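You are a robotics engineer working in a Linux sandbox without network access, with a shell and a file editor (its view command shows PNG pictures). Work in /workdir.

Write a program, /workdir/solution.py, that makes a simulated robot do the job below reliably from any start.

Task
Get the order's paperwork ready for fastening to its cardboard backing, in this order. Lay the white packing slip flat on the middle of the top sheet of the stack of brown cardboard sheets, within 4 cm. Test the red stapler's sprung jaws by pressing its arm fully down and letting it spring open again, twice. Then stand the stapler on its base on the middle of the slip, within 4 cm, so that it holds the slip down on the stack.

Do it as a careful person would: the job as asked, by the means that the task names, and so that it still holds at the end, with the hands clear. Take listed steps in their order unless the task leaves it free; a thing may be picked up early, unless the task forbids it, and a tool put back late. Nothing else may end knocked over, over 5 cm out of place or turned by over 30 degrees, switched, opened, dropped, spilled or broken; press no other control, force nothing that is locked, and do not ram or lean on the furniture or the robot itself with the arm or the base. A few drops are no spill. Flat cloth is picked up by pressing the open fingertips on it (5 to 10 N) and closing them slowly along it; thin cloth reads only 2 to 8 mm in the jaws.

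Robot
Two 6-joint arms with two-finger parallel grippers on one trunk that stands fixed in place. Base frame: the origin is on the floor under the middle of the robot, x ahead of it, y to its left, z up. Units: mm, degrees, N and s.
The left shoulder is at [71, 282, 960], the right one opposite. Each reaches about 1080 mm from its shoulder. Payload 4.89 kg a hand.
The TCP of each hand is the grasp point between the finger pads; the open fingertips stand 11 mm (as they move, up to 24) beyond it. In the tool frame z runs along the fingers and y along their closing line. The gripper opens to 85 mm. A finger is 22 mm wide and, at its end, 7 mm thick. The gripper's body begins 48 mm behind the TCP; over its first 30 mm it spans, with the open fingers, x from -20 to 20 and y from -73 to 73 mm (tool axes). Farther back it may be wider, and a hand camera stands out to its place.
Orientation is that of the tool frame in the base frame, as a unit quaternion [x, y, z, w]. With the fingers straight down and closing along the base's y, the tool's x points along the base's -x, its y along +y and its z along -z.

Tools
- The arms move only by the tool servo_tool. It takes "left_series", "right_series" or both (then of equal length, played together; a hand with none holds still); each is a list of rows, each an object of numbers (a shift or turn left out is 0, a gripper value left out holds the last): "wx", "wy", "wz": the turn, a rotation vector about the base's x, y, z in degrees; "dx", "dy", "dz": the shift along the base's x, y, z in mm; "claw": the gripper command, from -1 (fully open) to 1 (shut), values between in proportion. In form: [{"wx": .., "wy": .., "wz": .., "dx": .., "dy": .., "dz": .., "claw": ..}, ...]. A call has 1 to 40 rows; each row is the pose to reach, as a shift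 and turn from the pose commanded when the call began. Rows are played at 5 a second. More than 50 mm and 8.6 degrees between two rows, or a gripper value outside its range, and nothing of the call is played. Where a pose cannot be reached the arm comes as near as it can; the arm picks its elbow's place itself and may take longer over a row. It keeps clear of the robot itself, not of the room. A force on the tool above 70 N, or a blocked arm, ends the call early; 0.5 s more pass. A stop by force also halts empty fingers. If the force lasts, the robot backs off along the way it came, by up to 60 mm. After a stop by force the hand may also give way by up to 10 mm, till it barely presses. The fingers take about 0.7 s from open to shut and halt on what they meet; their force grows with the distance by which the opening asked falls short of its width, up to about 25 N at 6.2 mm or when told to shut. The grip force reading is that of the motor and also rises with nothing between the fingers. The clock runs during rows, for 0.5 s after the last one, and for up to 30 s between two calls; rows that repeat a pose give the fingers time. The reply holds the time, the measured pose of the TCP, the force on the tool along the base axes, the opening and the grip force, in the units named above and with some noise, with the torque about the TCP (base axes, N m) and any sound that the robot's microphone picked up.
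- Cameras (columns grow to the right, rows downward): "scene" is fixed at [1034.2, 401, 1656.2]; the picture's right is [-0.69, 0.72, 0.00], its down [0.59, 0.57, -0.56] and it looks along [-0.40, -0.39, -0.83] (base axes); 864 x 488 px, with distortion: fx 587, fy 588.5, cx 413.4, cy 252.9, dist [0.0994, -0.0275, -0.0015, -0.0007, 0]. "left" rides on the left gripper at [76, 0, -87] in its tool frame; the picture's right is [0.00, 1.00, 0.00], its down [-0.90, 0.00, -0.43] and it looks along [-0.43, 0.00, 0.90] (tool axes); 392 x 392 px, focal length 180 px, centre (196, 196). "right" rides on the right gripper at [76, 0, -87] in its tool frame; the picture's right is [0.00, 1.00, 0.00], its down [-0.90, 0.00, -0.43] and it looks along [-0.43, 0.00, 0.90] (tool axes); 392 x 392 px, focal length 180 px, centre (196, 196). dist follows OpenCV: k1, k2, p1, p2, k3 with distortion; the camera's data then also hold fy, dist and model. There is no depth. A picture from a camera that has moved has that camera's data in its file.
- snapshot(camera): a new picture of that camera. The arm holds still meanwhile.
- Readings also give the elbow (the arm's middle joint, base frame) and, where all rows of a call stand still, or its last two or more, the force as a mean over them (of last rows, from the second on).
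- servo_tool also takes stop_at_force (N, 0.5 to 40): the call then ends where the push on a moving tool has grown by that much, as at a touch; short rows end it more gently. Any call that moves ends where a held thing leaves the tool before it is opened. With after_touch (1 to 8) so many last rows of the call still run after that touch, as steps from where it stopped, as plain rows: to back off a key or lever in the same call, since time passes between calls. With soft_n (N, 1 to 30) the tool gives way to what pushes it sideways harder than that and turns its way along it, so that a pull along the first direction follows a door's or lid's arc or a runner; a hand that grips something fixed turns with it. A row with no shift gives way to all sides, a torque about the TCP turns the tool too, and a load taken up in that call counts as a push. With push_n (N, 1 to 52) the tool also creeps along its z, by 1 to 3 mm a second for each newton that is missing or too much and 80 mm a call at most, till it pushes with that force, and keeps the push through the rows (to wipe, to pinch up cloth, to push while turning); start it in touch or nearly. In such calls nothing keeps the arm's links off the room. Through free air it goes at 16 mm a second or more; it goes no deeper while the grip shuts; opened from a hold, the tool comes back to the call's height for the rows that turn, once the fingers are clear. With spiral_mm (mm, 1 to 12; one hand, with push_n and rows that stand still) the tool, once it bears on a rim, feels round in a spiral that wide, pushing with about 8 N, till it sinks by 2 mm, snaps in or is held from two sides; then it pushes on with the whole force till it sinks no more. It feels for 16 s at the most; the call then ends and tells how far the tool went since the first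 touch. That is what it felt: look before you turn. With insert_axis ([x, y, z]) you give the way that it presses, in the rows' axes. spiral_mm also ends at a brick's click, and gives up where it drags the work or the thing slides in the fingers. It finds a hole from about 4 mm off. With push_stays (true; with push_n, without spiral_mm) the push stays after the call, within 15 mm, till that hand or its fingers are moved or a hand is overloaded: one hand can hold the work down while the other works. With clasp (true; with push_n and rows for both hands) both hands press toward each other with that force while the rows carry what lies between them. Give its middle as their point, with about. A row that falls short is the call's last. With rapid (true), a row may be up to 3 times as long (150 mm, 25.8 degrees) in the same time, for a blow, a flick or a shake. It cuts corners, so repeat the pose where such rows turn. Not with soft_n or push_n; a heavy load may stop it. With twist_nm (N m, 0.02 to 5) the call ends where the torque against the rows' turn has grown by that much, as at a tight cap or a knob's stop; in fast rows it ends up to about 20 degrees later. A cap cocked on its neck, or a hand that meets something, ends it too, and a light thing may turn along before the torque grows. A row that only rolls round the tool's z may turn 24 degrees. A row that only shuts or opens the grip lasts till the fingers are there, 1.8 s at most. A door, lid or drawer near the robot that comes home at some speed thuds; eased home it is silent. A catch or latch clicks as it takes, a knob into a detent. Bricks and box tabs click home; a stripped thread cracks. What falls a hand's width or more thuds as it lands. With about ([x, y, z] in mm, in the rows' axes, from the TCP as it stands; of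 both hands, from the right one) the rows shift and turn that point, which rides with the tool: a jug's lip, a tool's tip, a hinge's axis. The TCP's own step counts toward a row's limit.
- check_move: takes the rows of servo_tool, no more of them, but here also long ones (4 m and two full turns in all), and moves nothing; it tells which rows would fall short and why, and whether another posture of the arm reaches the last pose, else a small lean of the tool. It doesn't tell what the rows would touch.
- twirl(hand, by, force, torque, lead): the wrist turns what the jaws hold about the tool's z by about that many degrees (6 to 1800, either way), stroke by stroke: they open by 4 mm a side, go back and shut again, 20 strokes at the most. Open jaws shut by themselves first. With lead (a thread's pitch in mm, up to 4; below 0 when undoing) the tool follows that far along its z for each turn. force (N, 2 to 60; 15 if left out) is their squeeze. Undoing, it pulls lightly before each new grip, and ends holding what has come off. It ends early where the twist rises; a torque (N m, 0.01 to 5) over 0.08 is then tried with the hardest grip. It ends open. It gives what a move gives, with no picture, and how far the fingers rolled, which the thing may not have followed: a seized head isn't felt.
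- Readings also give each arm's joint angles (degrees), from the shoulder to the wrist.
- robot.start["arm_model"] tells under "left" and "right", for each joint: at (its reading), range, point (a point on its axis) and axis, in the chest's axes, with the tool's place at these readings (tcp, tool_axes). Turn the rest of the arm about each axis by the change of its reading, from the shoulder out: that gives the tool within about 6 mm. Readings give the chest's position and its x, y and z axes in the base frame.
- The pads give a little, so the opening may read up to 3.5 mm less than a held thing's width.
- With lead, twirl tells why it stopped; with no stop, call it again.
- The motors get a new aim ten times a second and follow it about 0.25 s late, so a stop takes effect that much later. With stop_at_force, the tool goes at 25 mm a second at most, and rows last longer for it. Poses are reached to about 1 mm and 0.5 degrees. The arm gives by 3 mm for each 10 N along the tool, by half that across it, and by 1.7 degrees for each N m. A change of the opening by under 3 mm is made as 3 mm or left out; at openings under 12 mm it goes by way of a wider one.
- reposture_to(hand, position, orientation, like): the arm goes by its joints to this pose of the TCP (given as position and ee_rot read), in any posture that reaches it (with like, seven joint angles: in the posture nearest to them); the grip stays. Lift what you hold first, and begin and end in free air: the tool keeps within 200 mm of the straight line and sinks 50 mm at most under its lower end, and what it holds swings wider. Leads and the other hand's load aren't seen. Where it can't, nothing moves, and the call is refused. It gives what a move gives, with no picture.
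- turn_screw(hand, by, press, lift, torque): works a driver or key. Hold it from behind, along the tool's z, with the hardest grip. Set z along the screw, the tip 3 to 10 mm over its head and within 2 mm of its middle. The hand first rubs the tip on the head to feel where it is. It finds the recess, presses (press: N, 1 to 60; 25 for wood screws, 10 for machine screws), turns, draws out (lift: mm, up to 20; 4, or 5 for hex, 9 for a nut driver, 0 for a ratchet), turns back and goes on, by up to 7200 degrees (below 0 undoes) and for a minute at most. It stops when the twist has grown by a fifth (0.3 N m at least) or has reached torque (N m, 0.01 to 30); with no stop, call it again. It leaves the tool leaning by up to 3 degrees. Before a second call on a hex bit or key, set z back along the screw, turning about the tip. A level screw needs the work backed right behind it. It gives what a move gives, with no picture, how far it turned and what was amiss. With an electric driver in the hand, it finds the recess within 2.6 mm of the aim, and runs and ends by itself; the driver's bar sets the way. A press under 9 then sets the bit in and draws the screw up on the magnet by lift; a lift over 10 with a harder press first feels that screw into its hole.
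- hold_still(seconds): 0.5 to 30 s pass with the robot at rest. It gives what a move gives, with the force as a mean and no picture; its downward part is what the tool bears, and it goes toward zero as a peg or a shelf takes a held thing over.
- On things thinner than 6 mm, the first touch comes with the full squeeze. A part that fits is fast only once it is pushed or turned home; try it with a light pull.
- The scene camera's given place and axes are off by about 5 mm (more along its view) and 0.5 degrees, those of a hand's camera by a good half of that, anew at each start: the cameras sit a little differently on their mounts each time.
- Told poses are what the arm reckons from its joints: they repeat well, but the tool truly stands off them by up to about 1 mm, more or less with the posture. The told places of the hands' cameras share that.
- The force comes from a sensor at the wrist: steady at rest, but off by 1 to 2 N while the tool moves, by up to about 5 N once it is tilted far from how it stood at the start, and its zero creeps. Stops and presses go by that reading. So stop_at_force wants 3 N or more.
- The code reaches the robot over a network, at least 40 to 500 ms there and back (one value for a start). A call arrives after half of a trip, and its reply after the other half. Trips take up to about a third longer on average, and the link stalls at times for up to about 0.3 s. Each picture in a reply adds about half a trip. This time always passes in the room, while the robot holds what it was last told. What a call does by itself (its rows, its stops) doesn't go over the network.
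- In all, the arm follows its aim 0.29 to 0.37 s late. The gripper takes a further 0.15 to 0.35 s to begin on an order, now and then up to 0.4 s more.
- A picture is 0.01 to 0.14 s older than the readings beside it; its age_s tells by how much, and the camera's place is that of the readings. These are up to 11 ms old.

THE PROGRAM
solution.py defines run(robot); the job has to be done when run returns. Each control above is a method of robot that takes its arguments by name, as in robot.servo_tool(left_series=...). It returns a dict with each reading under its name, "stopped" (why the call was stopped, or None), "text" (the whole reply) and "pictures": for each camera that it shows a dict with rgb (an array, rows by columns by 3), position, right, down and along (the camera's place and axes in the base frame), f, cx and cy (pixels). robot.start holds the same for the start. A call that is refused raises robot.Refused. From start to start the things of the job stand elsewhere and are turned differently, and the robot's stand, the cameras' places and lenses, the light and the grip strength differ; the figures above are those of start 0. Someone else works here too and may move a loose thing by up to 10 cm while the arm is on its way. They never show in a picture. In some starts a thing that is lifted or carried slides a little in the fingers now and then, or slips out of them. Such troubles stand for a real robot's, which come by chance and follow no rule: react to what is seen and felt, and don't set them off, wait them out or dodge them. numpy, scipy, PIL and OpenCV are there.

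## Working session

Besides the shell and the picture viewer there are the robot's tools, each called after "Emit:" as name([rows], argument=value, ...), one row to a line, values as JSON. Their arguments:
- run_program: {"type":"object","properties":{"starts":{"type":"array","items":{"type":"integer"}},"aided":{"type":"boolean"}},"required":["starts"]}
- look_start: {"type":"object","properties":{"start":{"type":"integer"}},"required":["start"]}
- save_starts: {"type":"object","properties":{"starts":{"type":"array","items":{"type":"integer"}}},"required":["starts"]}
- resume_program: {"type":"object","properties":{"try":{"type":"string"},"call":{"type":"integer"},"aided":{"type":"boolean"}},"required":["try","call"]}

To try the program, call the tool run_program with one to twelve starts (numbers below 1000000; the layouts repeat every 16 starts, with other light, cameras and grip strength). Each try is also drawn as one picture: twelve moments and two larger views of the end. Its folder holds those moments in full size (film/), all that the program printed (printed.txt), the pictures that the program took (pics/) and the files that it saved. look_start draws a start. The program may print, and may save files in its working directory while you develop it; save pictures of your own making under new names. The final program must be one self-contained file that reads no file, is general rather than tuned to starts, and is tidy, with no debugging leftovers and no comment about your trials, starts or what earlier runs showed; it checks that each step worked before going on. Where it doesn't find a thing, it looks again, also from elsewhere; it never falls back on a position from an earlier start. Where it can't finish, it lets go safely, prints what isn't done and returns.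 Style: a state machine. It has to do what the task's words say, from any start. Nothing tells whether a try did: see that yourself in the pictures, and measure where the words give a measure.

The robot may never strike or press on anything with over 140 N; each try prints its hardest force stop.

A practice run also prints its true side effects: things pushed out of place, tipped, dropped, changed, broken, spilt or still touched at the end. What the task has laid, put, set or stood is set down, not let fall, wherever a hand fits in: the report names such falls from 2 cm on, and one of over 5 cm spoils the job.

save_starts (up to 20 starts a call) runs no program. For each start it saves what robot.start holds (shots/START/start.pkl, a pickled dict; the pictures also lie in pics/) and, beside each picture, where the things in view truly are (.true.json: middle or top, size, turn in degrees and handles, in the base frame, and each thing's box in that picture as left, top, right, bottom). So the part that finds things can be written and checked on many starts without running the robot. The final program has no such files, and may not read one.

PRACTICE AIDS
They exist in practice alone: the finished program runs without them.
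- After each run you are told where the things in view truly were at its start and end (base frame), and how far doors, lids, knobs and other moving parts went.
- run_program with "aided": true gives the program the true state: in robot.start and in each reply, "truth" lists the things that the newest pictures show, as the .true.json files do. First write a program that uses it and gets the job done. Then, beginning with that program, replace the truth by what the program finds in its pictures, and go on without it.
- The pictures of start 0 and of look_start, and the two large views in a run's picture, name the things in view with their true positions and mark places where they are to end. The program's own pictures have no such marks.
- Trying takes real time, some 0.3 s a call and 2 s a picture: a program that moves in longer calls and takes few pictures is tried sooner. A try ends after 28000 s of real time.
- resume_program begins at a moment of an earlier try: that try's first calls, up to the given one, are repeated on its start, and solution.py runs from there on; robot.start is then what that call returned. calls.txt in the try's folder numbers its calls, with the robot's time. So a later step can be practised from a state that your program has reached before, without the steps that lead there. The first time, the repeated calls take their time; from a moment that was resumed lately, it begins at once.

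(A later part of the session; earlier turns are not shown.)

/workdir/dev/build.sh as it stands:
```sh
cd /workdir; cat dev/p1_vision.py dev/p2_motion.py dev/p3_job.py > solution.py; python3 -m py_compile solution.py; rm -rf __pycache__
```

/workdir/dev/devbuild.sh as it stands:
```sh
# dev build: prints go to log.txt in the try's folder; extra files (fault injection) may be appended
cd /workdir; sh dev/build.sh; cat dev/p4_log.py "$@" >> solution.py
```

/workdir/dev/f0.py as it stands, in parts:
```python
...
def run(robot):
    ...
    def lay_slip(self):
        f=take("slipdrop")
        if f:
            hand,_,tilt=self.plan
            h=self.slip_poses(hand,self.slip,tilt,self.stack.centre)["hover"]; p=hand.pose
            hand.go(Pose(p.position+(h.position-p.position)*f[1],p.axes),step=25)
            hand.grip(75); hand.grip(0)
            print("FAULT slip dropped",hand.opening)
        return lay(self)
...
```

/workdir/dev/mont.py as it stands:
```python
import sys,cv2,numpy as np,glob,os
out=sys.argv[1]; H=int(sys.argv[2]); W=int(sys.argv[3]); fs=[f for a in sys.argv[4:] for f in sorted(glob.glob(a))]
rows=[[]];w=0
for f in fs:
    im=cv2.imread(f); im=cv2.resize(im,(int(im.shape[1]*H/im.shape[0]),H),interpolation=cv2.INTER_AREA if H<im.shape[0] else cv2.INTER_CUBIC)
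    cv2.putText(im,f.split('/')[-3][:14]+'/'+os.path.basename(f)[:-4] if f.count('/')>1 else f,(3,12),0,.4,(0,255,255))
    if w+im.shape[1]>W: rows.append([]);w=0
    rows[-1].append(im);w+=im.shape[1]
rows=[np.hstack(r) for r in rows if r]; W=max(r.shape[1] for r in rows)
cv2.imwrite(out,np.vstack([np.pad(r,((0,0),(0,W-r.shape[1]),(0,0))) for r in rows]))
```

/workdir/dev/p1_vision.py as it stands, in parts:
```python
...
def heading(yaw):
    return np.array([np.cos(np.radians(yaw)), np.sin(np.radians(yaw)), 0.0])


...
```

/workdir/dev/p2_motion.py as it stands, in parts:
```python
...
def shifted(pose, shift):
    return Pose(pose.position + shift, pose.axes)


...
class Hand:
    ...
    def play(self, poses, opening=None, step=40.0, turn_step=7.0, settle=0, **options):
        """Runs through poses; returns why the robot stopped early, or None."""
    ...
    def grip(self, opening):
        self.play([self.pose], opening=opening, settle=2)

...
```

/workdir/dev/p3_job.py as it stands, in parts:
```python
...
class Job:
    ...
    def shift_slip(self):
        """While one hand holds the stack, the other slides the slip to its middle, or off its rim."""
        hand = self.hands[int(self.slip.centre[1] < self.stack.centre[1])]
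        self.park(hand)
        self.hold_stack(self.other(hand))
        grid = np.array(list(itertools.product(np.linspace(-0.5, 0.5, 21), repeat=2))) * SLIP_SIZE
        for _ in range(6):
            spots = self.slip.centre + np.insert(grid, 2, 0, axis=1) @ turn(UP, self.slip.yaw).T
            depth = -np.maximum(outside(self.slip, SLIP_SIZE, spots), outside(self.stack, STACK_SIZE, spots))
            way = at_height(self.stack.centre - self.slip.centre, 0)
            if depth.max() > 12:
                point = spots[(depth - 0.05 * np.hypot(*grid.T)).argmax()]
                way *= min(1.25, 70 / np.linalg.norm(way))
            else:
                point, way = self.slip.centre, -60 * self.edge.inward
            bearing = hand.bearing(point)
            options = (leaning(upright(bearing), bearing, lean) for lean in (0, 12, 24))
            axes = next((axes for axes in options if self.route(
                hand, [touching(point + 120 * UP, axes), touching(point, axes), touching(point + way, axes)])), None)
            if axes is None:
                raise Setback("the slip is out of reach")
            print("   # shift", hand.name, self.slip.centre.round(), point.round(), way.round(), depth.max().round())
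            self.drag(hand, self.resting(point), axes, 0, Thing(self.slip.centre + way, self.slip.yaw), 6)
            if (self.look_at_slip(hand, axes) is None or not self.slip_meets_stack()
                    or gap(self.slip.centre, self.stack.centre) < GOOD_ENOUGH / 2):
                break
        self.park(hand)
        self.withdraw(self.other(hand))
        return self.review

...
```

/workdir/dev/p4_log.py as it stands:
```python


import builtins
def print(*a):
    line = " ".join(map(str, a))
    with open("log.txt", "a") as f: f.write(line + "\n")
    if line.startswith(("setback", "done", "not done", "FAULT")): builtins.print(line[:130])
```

Emit:
run_program(starts=[0,2,12,13,6,7])

```text
start 0: the program ran to its end; ended at 159 s after 106 calls; force stops 0; side effects: none; picture: runs/016_start0/film.png
truly, at the start (base frame, mm): packing slip middle [438.0, 198.0, 750.0], turned 45.0 degrees; cardboard sheet middle [750.0, 170.0, 757.0], turned -45.0 degrees; stapler arm middle [924.0, -60.0, 791.0], turned to -0.0 degrees (shut 0.0, open 9.0); stapler middle [925.0, -61.0, 766.0], turned 116.0 degrees; cardboard sheet middle [750.0, 170.0, 752.0], turned -45.0 degrees; spent tape roll middle [851.0, 496.0, 769.0], turned 22.0 degrees
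truly, at the end (base frame, mm): packing slip middle [761.0, 190.0, 760.0], turned 45.0 degrees; cardboard sheet middle [750.0, 170.0, 757.0], turned -45.0 degrees; stapler arm middle [763.0, 193.0, 801.0], turned to -0.0 degrees (shut 0.0, open 9.0); stapler middle [762.0, 192.0, 776.0], turned 45.0 degrees
truly, parts that move: stapler arm turns from 0 (shut) to 9 (open) degrees: -0 at the start, -0 to 9 on the way, -0 at the end; tape dispenser guard turns from 10 (shut) to 80 (open) degrees: 0 at the start, 0 to 0 on the way, 0 at the end; order carton back flap turns from 0 (shut) to 125 (open) degrees: 104 at the start, 104 to 104 on the way, 104 at the end; order carton left flap turns from 0 (shut) to 125 (open) degrees: 97 at the start, 97 to 97 on the way, 97 at the end; order carton right flap turns from 0 (shut) to 125 (open) degrees: 110 at the start, 110 to 110 on the way, 110 at the end; order carton front flap turns from 0 (shut) to 125 (open) degrees: 100 at the start, 100 to 100 on the way, 100 at the end
FAULT plan 0 [('slipdrop', 0.2)]
FAULT slip dropped 0.3
done: the slip lies on the stack, and the tested stapler stands on it

start 2: the program ran to its end; ended at 201 s after 141 calls; force stops 0; side effects: none; picture: runs/016_start2/film.png
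truly, at the start (base frame, mm): packing slip middle [474.0, 92.0, 750.0], turned 45.0 degrees; cardboard sheet middle [785.0, 64.0, 757.0], turned -45.0 degrees; stapler arm middle [953.0, -123.0, 791.0], turned to -0.0 degrees (shut 0.0, open 9.0); stapler middle [954.0, -123.0, 766.0], turned 146.0 degrees; spent tape roll middle [886.0, 390.0, 769.0], turned 23.0 degrees; tape dispenser guard middle [880.0, 446.0, 776.0], turned to 0.0 degrees (shut 10.0, open 80.0); tape dispenser middle [917.0, 423.0, 775.0], turned -45.0 degrees; cardboard sheet middle [785.0, 64.0, 752.0], turned -45.0 degrees; new tape roll middle [1024.0, 268.0, 767.0], turned -37.0 degrees
truly, at the end (base frame, mm): packing slip middle [790.0, 77.0, 760.0], turned 44.0 degrees; cardboard sheet middle [785.0, 64.0, 757.0], turned -45.0 degrees; stapler arm middle [787.0, 77.0, 801.0], turned to -0.0 degrees (shut 0.0, open 9.0); stapler middle [788.0, 78.0, 776.0], turned -135.0 degrees
truly, parts that move: stapler arm turns from 0 (shut) to 9 (open) degrees: -0 at the start, -0 to 9 on the way, -0 at the end; tape dispenser guard turns from 10 (shut) to 80 (open) degrees: 0 at the start, 0 to 0 on the way, 0 at the end; order carton back flap turns from 0 (shut) to 125 (open) degrees: 104 at the start, 104 to 104 on the way, 104 at the end; order carton left flap turns from 0 (shut) to 125 (open) degrees: 97 at the start, 97 to 97 on the way, 97 at the end; order carton right flap turns from 0 (shut) to 125 (open) degrees: 110 at the start, 110 to 110 on the way, 110 at the end; order carton front flap turns from 0 (shut) to 125 (open) degrees: 100 at the start, 100 to 100 on the way, 100 at the end
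FAULT plan 2 [('slipdrop', 0.45)]
FAULT slip dropped 0.4
done: the slip lies on the stack, and the tested stapler stands on it

start 12: the program ran to its end; ended at 146 s after 118 calls; force stops 0; side effects: none; picture: runs/016_start12/film.png
truly, at the start (base frame, mm): packing slip middle [438.0, 127.0, 750.0], turned 45.0 degrees; cardboard sheet middle [749.0, 99.0, 757.0], turned -45.0 degrees; stapler arm middle [943.0, -66.0, 791.0], turned to -0.0 degrees (shut 0.0, open 9.0); stapler middle [944.0, -67.0, 766.0], turned 164.0 degrees; cardboard sheet middle [749.0, 99.0, 752.0], turned -45.0 degrees; spent tape roll middle [851.0, 425.0, 769.0], turned 23.0 degrees; tape dispenser guard middle [845.0, 481.0, 776.0], turned to 0.0 degrees (shut 10.0, open 80.0)
truly, at the end (base frame, mm): packing slip middle [763.0, 111.0, 760.0], turned 45.0 degrees; cardboard sheet middle [751.0, 100.0, 757.0], turned -45.0 degrees; stapler arm middle [766.0, 110.0, 801.0], turned to -0.0 degrees (shut 0.0, open 9.0); stapler middle [767.0, 111.0, 776.0], turned -136.0 degrees
truly, parts that move: stapler arm turns from 0 (shut) to 9 (open) degrees: -0 at the start, -0 to 9 on the way, -0 at the end; tape dispenser guard turns from 10 (shut) to 80 (open) degrees: 0 at the start, 0 to 0 on the way, 0 at the end; order carton back flap turns from 0 (shut) to 125 (open) degrees: 104 at the start, 104 to 104 on the way, 104 at the end; order carton right flap turns from 0 (shut) to 125 (open) degrees: 110 at the start, 110 to 110 on the way, 110 at the end; order carton left flap turns from 0 (shut) to 125 (open) degrees: 97 at the start, 97 to 97 on the way, 97 at the end
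FAULT plan 12 [('slipdrop', 0.65)]
FAULT slip dropped 0.3
done: the slip lies on the stack, and the tested stapler stands on it

start 13: the program ran to its end; ended at 186 s after 158 calls; force stops 0; side effects: none; picture: runs/016_start13/film.png
truly, at the start (base frame, mm): packing slip middle [438.0, 57.0, 750.0], turned 45.0 degrees; cardboard sheet middle [750.0, 29.0, 757.0], turned -45.0 degrees; stapler arm middle [1002.0, -179.0, 791.0], turned to -0.0 degrees (shut 0.0, open 9.0); stapler middle [1003.0, -178.0, 766.0], turned -119.0 degrees; cardboard sheet middle [750.0, 29.0, 752.0], turned -45.0 degrees
truly, at the end (base frame, mm): packing slip middle [759.0, 38.0, 760.0], turned 45.0 degrees; cardboard sheet middle [750.0, 29.0, 757.0], turned -45.0 degrees; stapler arm middle [759.0, 31.0, 801.0], turned to -0.0 degrees (shut 0.0, open 9.0); stapler middle [760.0, 32.0, 776.0], turned -136.0 degrees
truly, parts that move: stapler arm turns from 0 (shut) to 9 (open) degrees: -0 at the start, -0 to 9 on the way, -0 at the end; tape dispenser guard turns from 10 (shut) to 80 (open) degrees: 0 at the start, 0 to 0 on the way, 0 at the end; tape dispenser roller turns from 0 (shut) to 360 (open) degrees: -0 at the start, -0 to -0 on the way, -0 at the end
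FAULT plan 13 [('slipdrop', 0.85)]
FAULT slip dropped 0.5
done: the slip lies on the stack, and the tested stapler stands on it

start 6: the program ran to its end; ended at 227 s after 187 calls; force stops 0; side effects: none; picture: runs/016_start6/film.png
truly, at the start (base frame, mm): packing slip middle [438.0, 57.0, 750.0], turned 45.0 degrees; cardboard sheet middle [750.0, 28.0, 757.0], turned -45.0 degrees; stapler arm middle [935.0, -159.0, 791.0], turned to -0.0 degrees (shut 0.0, open 9.0); stapler middle [936.0, -161.0, 766.0], turned 100.0 degrees; cardboard sheet middle [750.0, 28.0, 752.0], turned -45.0 degrees
truly, at the end (base frame, mm): packing slip middle [749.0, 28.0, 760.0], turned 45.0 degrees; cardboard sheet middle [750.0, 28.0, 757.0], turned -45.0 degrees; stapler arm middle [751.0, 35.0, 801.0], turned to -0.0 degrees (shut 0.0, open 9.0); stapler middle [750.0, 34.0, 776.0], turned 45.0 degrees
truly, parts that move: stapler arm turns from 0 (shut) to 9 (open) degrees: -0 at the start, -0 to 9 on the way, -0 at the end; tape dispenser guard turns from 10 (shut) to 80 (open) degrees: 0 at the start, 0 to 0 on the way, 0 at the end; tape dispenser roller turns from 0 (shut) to 360 (open) degrees: -0 at the start, -0 to -0 on the way, -0 at the end
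FAULT plan 6 [('slipdrop', 0.0)]
FAULT slip dropped 0.0
setback: the slip has slid out of the fingers
done: the slip lies on the stack, and the tested stapler stands on it

start 7: the program ran to its end; ended at 360 s after 196 calls; force stops 0; side effects: none; picture: runs/016_start7/film.png
truly, at the start (base frame, mm): packing slip middle [474.0, 163.0, 750.0], turned 45.0 degrees; cardboard sheet middle [785.0, 134.0, 757.0], turned -45.0 degrees; stapler arm middle [953.0, -68.0, 791.0], turned to -0.0 degrees (shut 0.0, open 9.0); stapler middle [952.0, -67.0, 766.0], turned -47.0 degrees; cardboard sheet middle [785.0, 134.0, 752.0], turned -45.0 degrees
truly, at the end (base frame, mm): packing slip middle [786.0, 135.0, 760.0], turned 45.0 degrees; cardboard sheet middle [786.0, 134.0, 757.0], turned -45.0 degrees; stapler arm middle [789.0, 138.0, 801.0], turned to -0.0 degrees (shut 0.0, open 9.0); stapler middle [788.0, 137.0, 776.0], turned 45.0 degrees
truly, parts that move: stapler arm turns from 0 (shut) to 9 (open) degrees: -0 at the start, -0 to 9 on the way, -0 at the end; tape dispenser guard turns from 10 (shut) to 80 (open) degrees: 0 at the start, 0 to 0 on the way, 0 at the end; tape dispenser roller turns from 0 (shut) to 360 (open) degrees: -0 at the start, -0 to -0 on the way, -0 at the end; order carton back flap turns from 0 (shut) to 125 (open) degrees: 104 at the start, 104 to 104 on the way, 104 at the end; order carton left flap turns from 0 (shut) to 125 (open) degrees: 97 at the start, 97 to 97 on the way, 97 at the end; order carton right flap turns from 0 (shut) to 125 (open) degrees: 110 at the start, 110 to 110 on the way, 110 at the end
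FAULT plan 7 [('slipoff', 10, 70), ('stapoff', 45, 10)]
FAULT slip laid off ('slipoff', 10, 70)
setback: the stapler's arm is not up under the fingertips
FAULT stapler off ('stapoff', 45, 10)
done: the slip lies on the stack, and the tested stapler stands on it
```

```bash
cd /workdir && sed -n '/test_stapler/,$p' runs/016_start7/log.txt | grep -v "# down\|# carry" | cut -c1-150 | head -60; python - <<'EOF'
s=open('/workdir/dev/f0.py').read()
s=s.replace("hand.grip(75); hand.grip(0)","hand.grip(60); hand.play([shifted(hand.pose,-50*heading(self.slip.yaw))],step=50); hand.grip(0)")
open('/workdir/dev/f0.py','w').write(s)
EOF
cat > dev/f1.py <<'EOF'
FAULTS={0:[("slipdrop",0.2)],2:[("slipdrop",0.45)],12:[("slipdrop",0.65)],13:[("slipdrop",0.85)],8:[("slipdrop",0.35)],9:[("slipdrop",0.55)]}
EOF
sh dev/devbuild.sh dev/f0.py dev/f1.py
```

```text
 188.8 s  test_stapler
   # stapler left [949.  -67.9 749. ] [948.4 -67.3 749.8] 132.3 misfit 0.44 size 92 whole 1.0
   # press with left [ 0.27 -0.3  -0.91]
   # top -7.0 -1.0
setback: the stapler's arm is not up under the fingertips
 212.5 s  recover
 215.1 s  review
   # stapler left [1008.1  -19.3  750.5] [1008.9  -19.5  749.8] 168.1 misfit 0.42 size 75 whole 1.0
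slip 4 mm from the stack's middle, stapler 270 mm from the slip's
 220.0 s  test_stapler
   # stapler left [1006.   -20.2  749.2] [1005.2  -20.   749.8] 168.0 misfit 0.52 size 83 whole 1.0
   # press with left [ 0.52 -0.11 -0.85]
   # top -6.0 2.1
   # red shift [-10.1   2.2  -2.3]
the stapler's arm went down by 16 mm to its stop
   # top -5.8 2.5
   # red shift [-10.1   2.2  -2.3]
the stapler's arm went down by 16 mm to its stop
   # top -5.5 2.9
   # red shift [-9.3  2.  -1. ]
 276.6 s  take_stapler
   # stapler left [1006.2  -20.3  749.4] [1005.5  -20.1  749.8] 167.8 misfit 0.48 size 68 whole 1.0
   # grip with left [ 0.63 -0.13 -0.77] roll 0.0 spin 57
   # red shift [-5.2  1.1 -0.9]
   # gripped 35.6 [1.2, 0.2, -0.2]
 289.2 s  carry_stapler
FAULT stapler off ('stapoff', 45, 10)
 314.3 s  review
   # stapler left [835.2 147.2 759.7] [835.2 147.2 759.8] -134.3 misfit 0.35 size 74 whole 1.0
slip 4 mm from the stack's middle, stapler 50 mm from the slip's
 317.4 s  take_stapler
   # stapler left [835.1 146.6 759.5] [835.  146.5 759.8] -134.3 misfit 0.39 size 114 whole 1.0
   # grip with left [ 0.  0. -1.] roll 0.0 spin -1
   # red shift [0. 0. 0.]
   # gripped 35.1 [-0.6, -0.4, -0.6]
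 329.5 s  carry_stapler
 350.9 s  review
   # stapler left [787.5 134.7 759.3] [787.3 134.5 759.8] -135.0 misfit 0.35 size 84 whole 1.0
slip 3 mm from the stack's middle, stapler 1 mm from the slip's
 353.1 s  finish
   # stapler scene [787.8 135.9 756.6] [790.3 132.1 759.8] -134.3 misfit 0.62 size 87 whole 1.0
   # last [True, True, True] [5. 1.]
done: the slip lies on the stack, and the tested stapler stands on it
```

Emit:
run_program(starts=[0,2,12,13,8,9])

```text
start 0: the program ran to its end; ended at 205 s after 146 calls; force stops 0; side effects: none; picture: runs/017_start0/film.png
truly, at the start (base frame, mm): packing slip middle [438.0, 198.0, 750.0], turned 45.0 degrees; cardboard sheet middle [750.0, 170.0, 757.0], turned -45.0 degrees; stapler arm middle [924.0, -60.0, 791.0], turned to -0.0 degrees (shut 0.0, open 9.0); stapler middle [925.0, -61.0, 766.0], turned 116.0 degrees; cardboard sheet middle [750.0, 170.0, 752.0], turned -45.0 degrees; spent tape roll middle [851.0, 496.0, 769.0], turned 22.0 degrees
truly, at the end (base frame, mm): packing slip middle [746.0, 169.0, 760.0], turned 44.0 degrees; cardboard sheet middle [750.0, 170.0, 757.0], turned -45.0 degrees; stapler arm middle [749.0, 173.0, 801.0], turned to -0.0 degrees (shut 0.0, open 9.0); stapler middle [748.0, 172.0, 776.0], turned 43.0 degrees
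truly, parts that move: stapler arm turns from 0 (shut) to 9 (open) degrees: -0 at the start, -0 to 9 on the way, -0 at the end; order carton back flap turns from 0 (shut) to 125 (open) degrees: 104 at the start, 104 to 104 on the way, 104 at the end; order carton left flap turns from 0 (shut) to 125 (open) degrees: 97 at the start, 97 to 97 on the way, 97 at the end; order carton right flap turns from 0 (shut) to 125 (open) degrees: 110 at the start, 110 to 110 on the way, 110 at the end; order carton front flap turns from 0 (shut) to 125 (open) degrees: 100 at the start, 100 to 100 on the way, 100 at the end
FAULT plan 0 [('slipdrop', 0.2)]
FAULT slip dropped 0.0
setback: the slip has slid out of the fingers
done: the slip lies on the stack, and the tested stapler stands on it

start 2: the program ran to its end; ended at 360 s after 250 calls; force stops 0; side effects: none; picture: runs/017_start2/film.png
truly, at the start (base frame, mm): packing slip middle [474.0, 92.0, 750.0], turned 45.0 degrees; cardboard sheet middle [785.0, 64.0, 757.0], turned -45.0 degrees; stapler arm middle [953.0, -123.0, 791.0], turned to -0.0 degrees (shut 0.0, open 9.0); stapler middle [954.0, -123.0, 766.0], turned 146.0 degrees; spent tape roll middle [886.0, 390.0, 769.0], turned 23.0 degrees; tape dispenser guard middle [880.0, 446.0, 776.0], turned to 0.0 degrees (shut 10.0, open 80.0); tape dispenser middle [917.0, 423.0, 775.0], turned -45.0 degrees; cardboard sheet middle [785.0, 64.0, 752.0], turned -45.0 degrees; new tape roll middle [1024.0, 268.0, 767.0], turned -37.0 degrees
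truly, at the end (base frame, mm): packing slip middle [786.0, 59.0, 760.0], turned 45.0 degrees; cardboard sheet middle [786.0, 64.0, 757.0], turned -45.0 degrees; stapler arm middle [782.0, 58.0, 801.0], turned to -0.0 degrees (shut 0.0, open 9.0); stapler middle [783.0, 59.0, 776.0], turned -134.0 degrees
truly, parts that move: stapler arm turns from 0 (shut) to 9 (open) degrees: -0 at the start, -0 to 9 on the way, -0 at the end; tape dispenser guard turns from 10 (shut) to 80 (open) degrees: 0 at the start, 0 to 0 on the way, 0 at the end; order carton back flap turns from 0 (shut) to 125 (open) degrees: 104 at the start, 104 to 104 on the way, 104 at the end; order carton left flap turns from 0 (shut) to 125 (open) degrees: 97 at the start, 97 to 97 on the way, 97 at the end; order carton right flap turns from 0 (shut) to 125 (open) degrees: 110 at the start, 110 to 110 on the way, 110 at the end; order carton front flap turns from 0 (shut) to 125 (open) degrees: 100 at the start, 100 to 100 on the way, 100 at the end
FAULT plan 2 [('slipdrop', 0.45)]
FAULT slip dropped 0.0
setback: the slip has slid out of the fingers
done: the slip lies on the stack, and the tested stapler stands on it

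start 12: the program ran to its end; ended at 200 s after 167 calls; force stops 0; side effects: none; picture: runs/017_start12/film.png
truly, at the start (base frame, mm): packing slip middle [438.0, 127.0, 750.0], turned 45.0 degrees; cardboard sheet middle [749.0, 99.0, 757.0], turned -45.0 degrees; stapler arm middle [943.0, -66.0, 791.0], turned to -0.0 degrees (shut 0.0, open 9.0); stapler middle [944.0, -67.0, 766.0], turned 164.0 degrees; cardboard sheet middle [749.0, 99.0, 752.0], turned -45.0 degrees; spent tape roll middle [851.0, 425.0, 769.0], turned 23.0 degrees; tape dispenser guard middle [845.0, 481.0, 776.0], turned to 0.0 degrees (shut 10.0, open 80.0)
truly, at the end (base frame, mm): packing slip middle [741.0, 101.0, 760.0], turned 43.0 degrees; cardboard sheet middle [751.0, 99.0, 757.0], turned -45.0 degrees; stapler arm middle [745.0, 101.0, 801.0], turned to -0.0 degrees (shut 0.0, open 9.0); stapler middle [746.0, 102.0, 776.0], turned -138.0 degrees
truly, parts that move: stapler arm turns from 0 (shut) to 9 (open) degrees: -0 at the start, -0 to 9 on the way, -0 at the end; tape dispenser guard turns from 10 (shut) to 80 (open) degrees: 0 at the start, 0 to 0 on the way, 0 at the end; order carton back flap turns from 0 (shut) to 125 (open) degrees: 104 at the start, 104 to 104 on the way, 104 at the end; order carton right flap turns from 0 (shut) to 125 (open) degrees: 110 at the start, 110 to 110 on the way, 110 at the end; order carton left flap turns from 0 (shut) to 125 (open) degrees: 97 at the start, 97 to 97 on the way, 97 at the end
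FAULT plan 12 [('slipdrop', 0.65)]
FAULT slip dropped 0.0
setback: the slip has slid out of the fingers
setback: no clear way for the right hand
done: the slip lies on the stack, and the tested stapler stands on it

start 13: the program ran to its end; ended at 205 s after 172 calls; force stops 0; side effects: none; picture: runs/017_start13/film.png
truly, at the start (base frame, mm): packing slip middle [438.0, 57.0, 750.0], turned 45.0 degrees; cardboard sheet middle [750.0, 29.0, 757.0], turned -45.0 degrees; stapler arm middle [1002.0, -179.0, 791.0], turned to -0.0 degrees (shut 0.0, open 9.0); stapler middle [1003.0, -178.0, 766.0], turned -119.0 degrees; cardboard sheet middle [750.0, 29.0, 752.0], turned -45.0 degrees
truly, at the end (base frame, mm): packing slip middle [743.0, 20.0, 760.0], turned 44.0 degrees; cardboard sheet middle [750.0, 29.0, 757.0], turned -45.0 degrees; stapler arm middle [744.0, 14.0, 801.0], turned to -0.0 degrees (shut 0.0, open 9.0); stapler middle [745.0, 15.0, 776.0], turned -137.0 degrees
truly, parts that move: stapler arm turns from 0 (shut) to 9 (open) degrees: -0 at the start, -0 to 9 on the way, -0 at the end; tape dispenser guard turns from 10 (shut) to 80 (open) degrees: 0 at the start, 0 to 0 on the way, 0 at the end; tape dispenser roller turns from 0 (shut) to 360 (open) degrees: -0 at the start, -0 to -0 on the way, -0 at the end
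FAULT plan 13 [('slipdrop', 0.85)]
FAULT slip dropped 0.0
setback: the slip has slid out of the fingers
done: the slip lies on the stack, and the tested stapler stands on it

start 8: the program ran to its end; ended at 214 s after 148 calls; force stops 0; side effects: none; picture: runs/017_start8/film.png
truly, at the start (base frame, mm): packing slip middle [474.0, 163.0, 750.0], turned 45.0 degrees; cardboard sheet middle [785.0, 134.0, 757.0], turned -45.0 degrees; stapler arm middle [943.0, -93.0, 791.0], turned to -0.0 degrees (shut 0.0, open 9.0); stapler middle [942.0, -93.0, 766.0], turned 7.0 degrees; cardboard sheet middle [785.0, 134.0, 752.0], turned -45.0 degrees
truly, at the end (base frame, mm): packing slip middle [789.0, 137.0, 760.0], turned 44.0 degrees; cardboard sheet middle [785.0, 135.0, 757.0], turned -45.0 degrees; stapler arm middle [797.0, 139.0, 801.0], turned to -0.0 degrees (shut 0.0, open 9.0); stapler middle [796.0, 138.0, 776.0], turned 45.0 degrees
truly, parts that move: stapler arm turns from 0 (shut) to 9 (open) degrees: -0 at the start, -0 to 9 on the way, -0 at the end; tape dispenser guard turns from 10 (shut) to 80 (open) degrees: 0 at the start, 0 to 0 on the way, 0 at the end; order carton back flap turns from 0 (shut) to 125 (open) degrees: 104 at the start, 104 to 104 on the way, 104 at the end; order carton right flap turns from 0 (shut) to 125 (open) degrees: 110 at the start, 110 to 110 on the way, 110 at the end; order carton left flap turns from 0 (shut) to 125 (open) degrees: 97 at the start, 97 to 97 on the way, 97 at the end
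FAULT plan 8 [('slipdrop', 0.35)]
FAULT slip dropped 0.0
setback: the slip has slid out of the fingers
done: the slip lies on the stack, and the tested stapler stands on it

start 9: the program ran to its end; ended at 236 s after 199 calls; force stops 0; side effects: none; picture: runs/017_start9/film.png
truly, at the start (base frame, mm): packing slip middle [403.0, 92.0, 750.0], turned 45.0 degrees; cardboard sheet middle [714.0, 64.0, 757.0], turned -45.0 degrees; stapler arm middle [886.0, -142.0, 791.0], turned to -0.0 degrees (shut 0.0, open 9.0); stapler middle [887.0, -142.0, 766.0], turned -170.0 degrees; spent tape roll middle [815.0, 389.0, 769.0], turned 22.0 degrees; cardboard sheet middle [714.0, 64.0, 752.0], turned -45.0 degrees; tape dispenser guard middle [810.0, 446.0, 776.0], turned to 0.0 degrees (shut 10.0, open 80.0); tape dispenser middle [846.0, 422.0, 775.0], turned -45.0 degrees; tape dispenser roller middle [880.0, 448.0, 775.0], turned to -0.0 degrees (shut 0.0, open 360.0); new tape roll middle [954.0, 267.0, 767.0], turned -37.0 degrees
truly, at the end (base frame, mm): packing slip middle [709.0, 56.0, 760.0], turned 48.0 degrees; cardboard sheet middle [715.0, 64.0, 757.0], turned -45.0 degrees; stapler arm middle [704.0, 50.0, 801.0], turned to -0.0 degrees (shut 0.0, open 9.0); stapler middle [705.0, 51.0, 776.0], turned -133.0 degrees
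truly, parts that move: stapler arm turns from 0 (shut) to 9 (open) degrees: -0 at the start, -0 to 9 on the way, -0 at the end; tape dispenser guard turns from 10 (shut) to 80 (open) degrees: 0 at the start, 0 to 0 on the way, 0 at the end; tape dispenser roller turns from 0 (shut) to 360 (open) degrees: -0 at the start, -0 to -0 on the way, -0 at the end; order carton back flap turns from 0 (shut) to 125 (open) degrees: 104 at the start, 104 to 104 on the way, 104 at the end; order carton right flap turns from 0 (shut) to 125 (open) degrees: 110 at the start, 110 to 110 on the way, 110 at the end
FAULT plan 9 [('slipdrop', 0.55)]
FAULT slip dropped 0.0
setback: the slip has slid out of the fingers
done: the slip lies on the stack, and the tested stapler stands on it
```

```bash
cd /workdir && for s in 2 12 9; do echo == $s; sed -n '/slip dropped/,/test_stapler/p' runs/017_start$s/log.txt | grep -v "# stapler\|# close" | cut -c1-150 | head -50; done
```

```text
== 2
FAULT slip dropped 0.0
setback: the slip has slid out of the fingers
 113.3 s  recover
 115.3 s  review
slip 166 mm from the stack's middle, stapler 338 mm from the slip's
 120.0 s  shift_slip
   # shift right [635.  -8. 750.] [635.  -8. 750.] [-42. -43.   0.] 7.0
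   # shift right [631.  -8. 750.] [631.  -8. 750.] [-42. -43.   0.] 7.0
   # shift right [627. -14. 750.] [627. -14. 750.] [-42. -43.   0.] 1.0
   # shift right [622. -21. 750.] [622. -21. 750.] [-42. -43.   0.] 0.0
 195.8 s  review
slip 231 mm from the stack's middle, stapler 372 mm from the slip's
 198.9 s  plan_slip
   # plan right 34 80 [ 613. -147.  750.] 45.2
 204.3 s  slide_slip
   # slide [586.4 -56.7 750.4] 43.4 [-39.4 -83.4   0. ] 44.8
   # slide [ 611.5 -127.5  750.4] 42.7 [ -9.1 -15.4   0. ] 45.4
   # slide [ 614.4 -142.2  750.4] 44.9 [ 0.1 -3.   0. ] 45.2
 237.5 s  take_slip
   # wedge 13.2 [-3.3, 2.6, 6.1]
   # lifted 0.4 34.8
 252.2 s  lay_slip
   # hover 0.4 True [786.2  66.7 760.4] [2.2 7.9 0. ]
   # lay touch -1.6
 273.2 s  review
slip 5 mm from the stack's middle, stapler 249 mm from the slip's
 278.0 s  test_stapler
== 12
FAULT slip dropped 0.0
setback: the slip has slid out of the fingers
  59.6 s  recover
  61.5 s  review
slip 128 mm from the stack's middle, stapler 356 mm from the slip's
  66.7 s  shift_slip
   # shift right [622.  91. 760.] [648. 117. 760.] [70.  5.  0.] 37.0
   # scene [ 6.2 -1.3  0. ]
   # shift right [670.  96. 760.] [681. 106. 760.] [70.  4.  0.] 52.0
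   # scene [ 3.  -1.5  0. ]
   # shift right [715. 100. 760.] [715. 100. 760.] [43.  1.  0.] 52.0
   # scene [ 3.2 -1.1  0. ]
setback: no clear way for the right hand
 115.7 s  recover
 120.0 s  review
slip 9 mm from the stack's middle, stapler 262 mm from the slip's
 125.2 s  test_stapler
== 9
FAULT slip dropped 0.0
setback: the slip has slid out of the fingers
  91.8 s  recover
  93.7 s  review
slip 127 mm from the stack's middle, stapler 273 mm from the slip's
  98.2 s  shift_slip
   # shift right [632. -36. 750.] [669.  -0. 750.] [45. 54.  0.] 22.0
   # scene [-2.4  0.5  0. ]
   # shift right [667.   1. 760.] [687.  14. 760.] [42. 56.  0.] 47.0
   # shift right [699.  42. 760.] [699.  42. 760.] [18. 25.  0.] 52.0
 155.6 s  review
slip 9 mm from the stack's middle, stapler 264 mm from the slip's
 158.4 s  test_stapler
```

View /workdir/runs/017_start2/film.png

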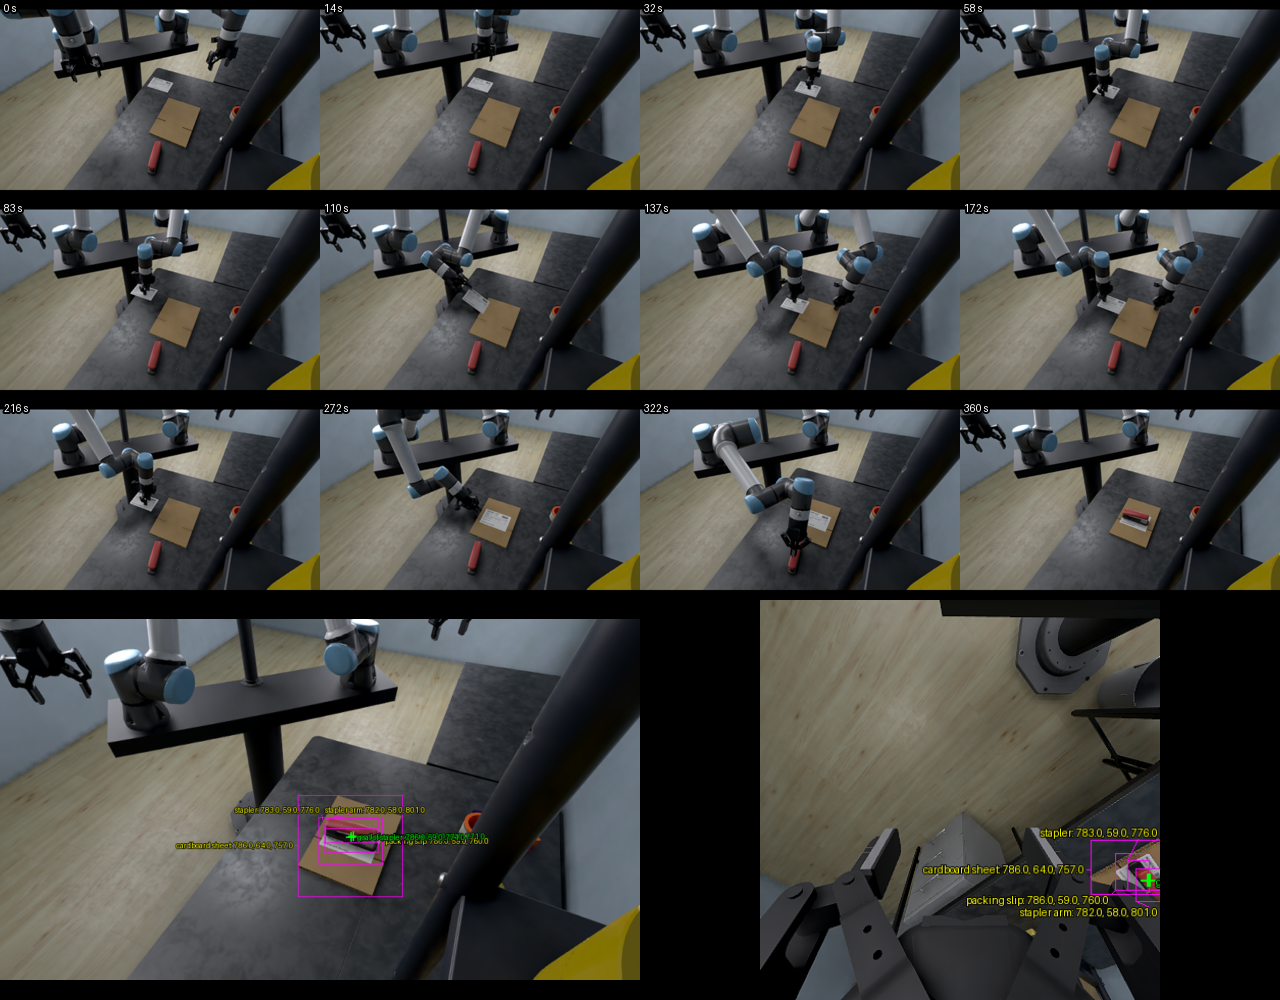

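```bash
cd /workdir && sed -n '/shift_slip/,/review/p' runs/017_start2/log.txt | cut -c1-150; awk '$2>119 && $2<197 {printf "%s:%s:%s ", $1,$2,substr($4,1,5)}' runs/017_start2/calls.txt; echo; ls runs/017_start2/pics | grep png | tr '\n' ' '
```

```text
 120.0 s  shift_slip
   # shift right [635.  -8. 750.] [635.  -8. 750.] [-42. -43.   0.] 7.0
   # close [0.3 4.7 0. ]
   # shift right [631.  -8. 750.] [631.  -8. 750.] [-42. -43.   0.] 7.0
   # close [0.2 0.7 0. ]
   # shift right [627. -14. 750.] [627. -14. 750.] [-42. -43.   0.] 1.0
   # close [-0.3  1.   0. ]
   # shift right [622. -21. 750.] [622. -21. 750.] [-42. -43.   0.] 0.0
   # close [0.1 0.1 0. ]
 195.8 s  review
95:120.0:servo 96:120.3:snaps 97:120.9:check 98:125.0:servo 99:128.9:servo 100:131.0:servo 101:131.2:check 102:131.5:check 103:137.2:servo 104:140.3:servo 105:140.6:snaps 106:142.4:servo 107:145.2:servo 108:146.3:servo 109:146.6:check 110:148.1:servo 111:148.3:snaps 112:148.9:check 113:149.1:check 114:150.4:servo 115:153.5:servo 116:153.8:snaps 117:155.6:servo 118:158.5:servo 119:159.6:servo 120:159.8:check 121:161.3:servo 122:161.5:snaps 123:162.0:check 124:162.3:check 125:163.7:servo 126:166.9:servo 127:167.2:snaps 128:169.0:servo 129:171.8:servo 130:172.9:servo 131:173.2:check 132:174.7:servo 133:175.0:snaps 134:175.5:check 135:175.9:check 136:177.1:servo 137:180.8:servo 138:181.1:snaps 139:182.9:servo 140:185.7:servo 141:186.8:servo 142:187.1:check 143:188.6:servo 144:188.8:snaps 145:189.2:check 146:193.5:servo 147:195.8:servo 148:196.1:check 
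000_left.png 000_right.png 000_scene.png 001_scene.png 002_scene.png 008_left.png 011_left.png 026_left.png 031_left.png 032_scene.png 036_left.png 041_left.png 049_left.png 054_left.png 061_left.png 066_left.png 073_left.png 083_left.png 088_left.png 095_left.png 100_left.png 114_left.png 125_right.png 132_right.png 138_right.png 144_right.png 150_right.png 157_right.png 162_right.png 169_right.png 176_left.png 183_right.png 188_right.png 194_right.png 199_right.png 205_right.png 210_right.png 215_scene.png 227_right.png 230_right.png 236_right.png 245_right.png 253_right.png 257_scene.png 260_right.png 263_right.png 265_right.png 267_right.png 269_right.png 271_right.png 274_right.png 282_right.png 286_scene.png 
```

```bash
cd /workdir && python dev/mont.py /tmp/m.png 300 1200 runs/017_start2/pics/{114_left,125_right,132_right,138_right,144_right,150_right,169_right,176_left}.png
```

```text
(no output)
```

View /tmp/m.png

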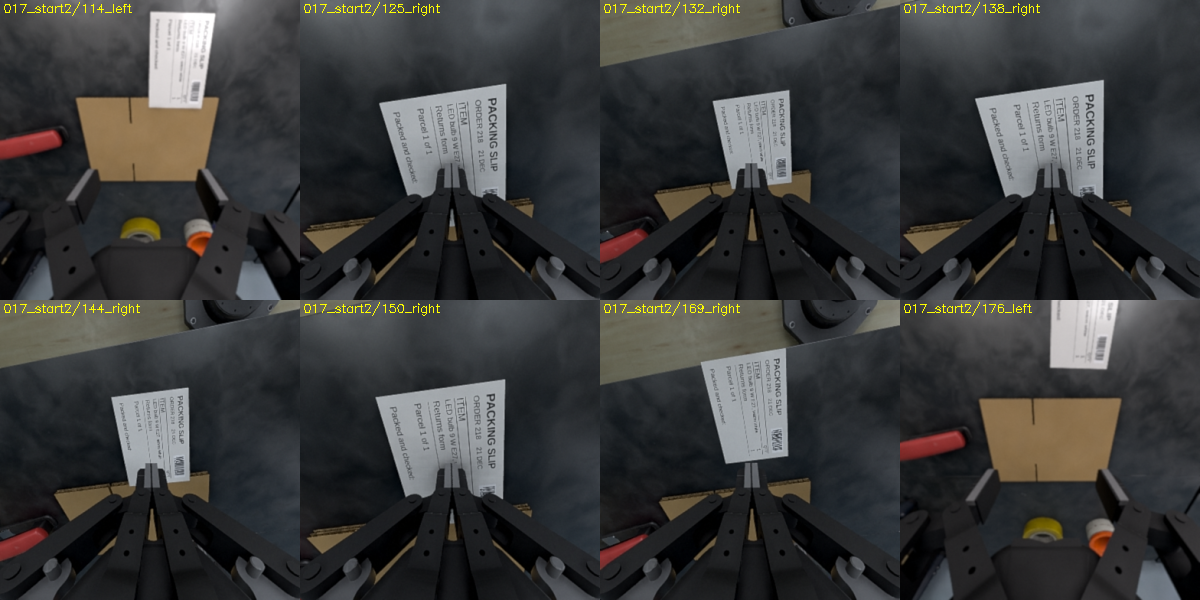

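```bash
cd /workdir && python - <<'EOF'
p='dev/p3_job.py'
s=open(p).read()
s=s.replace("point, way = self.slip.centre, -60 * self.edge.inward","point, way = self.slip.centre - 40 * self.edge.inward, -50 * self.edge.inward")
open(p,'w').write(s)
EOF
sh dev/devbuild.sh
```

```text
(no output)
```

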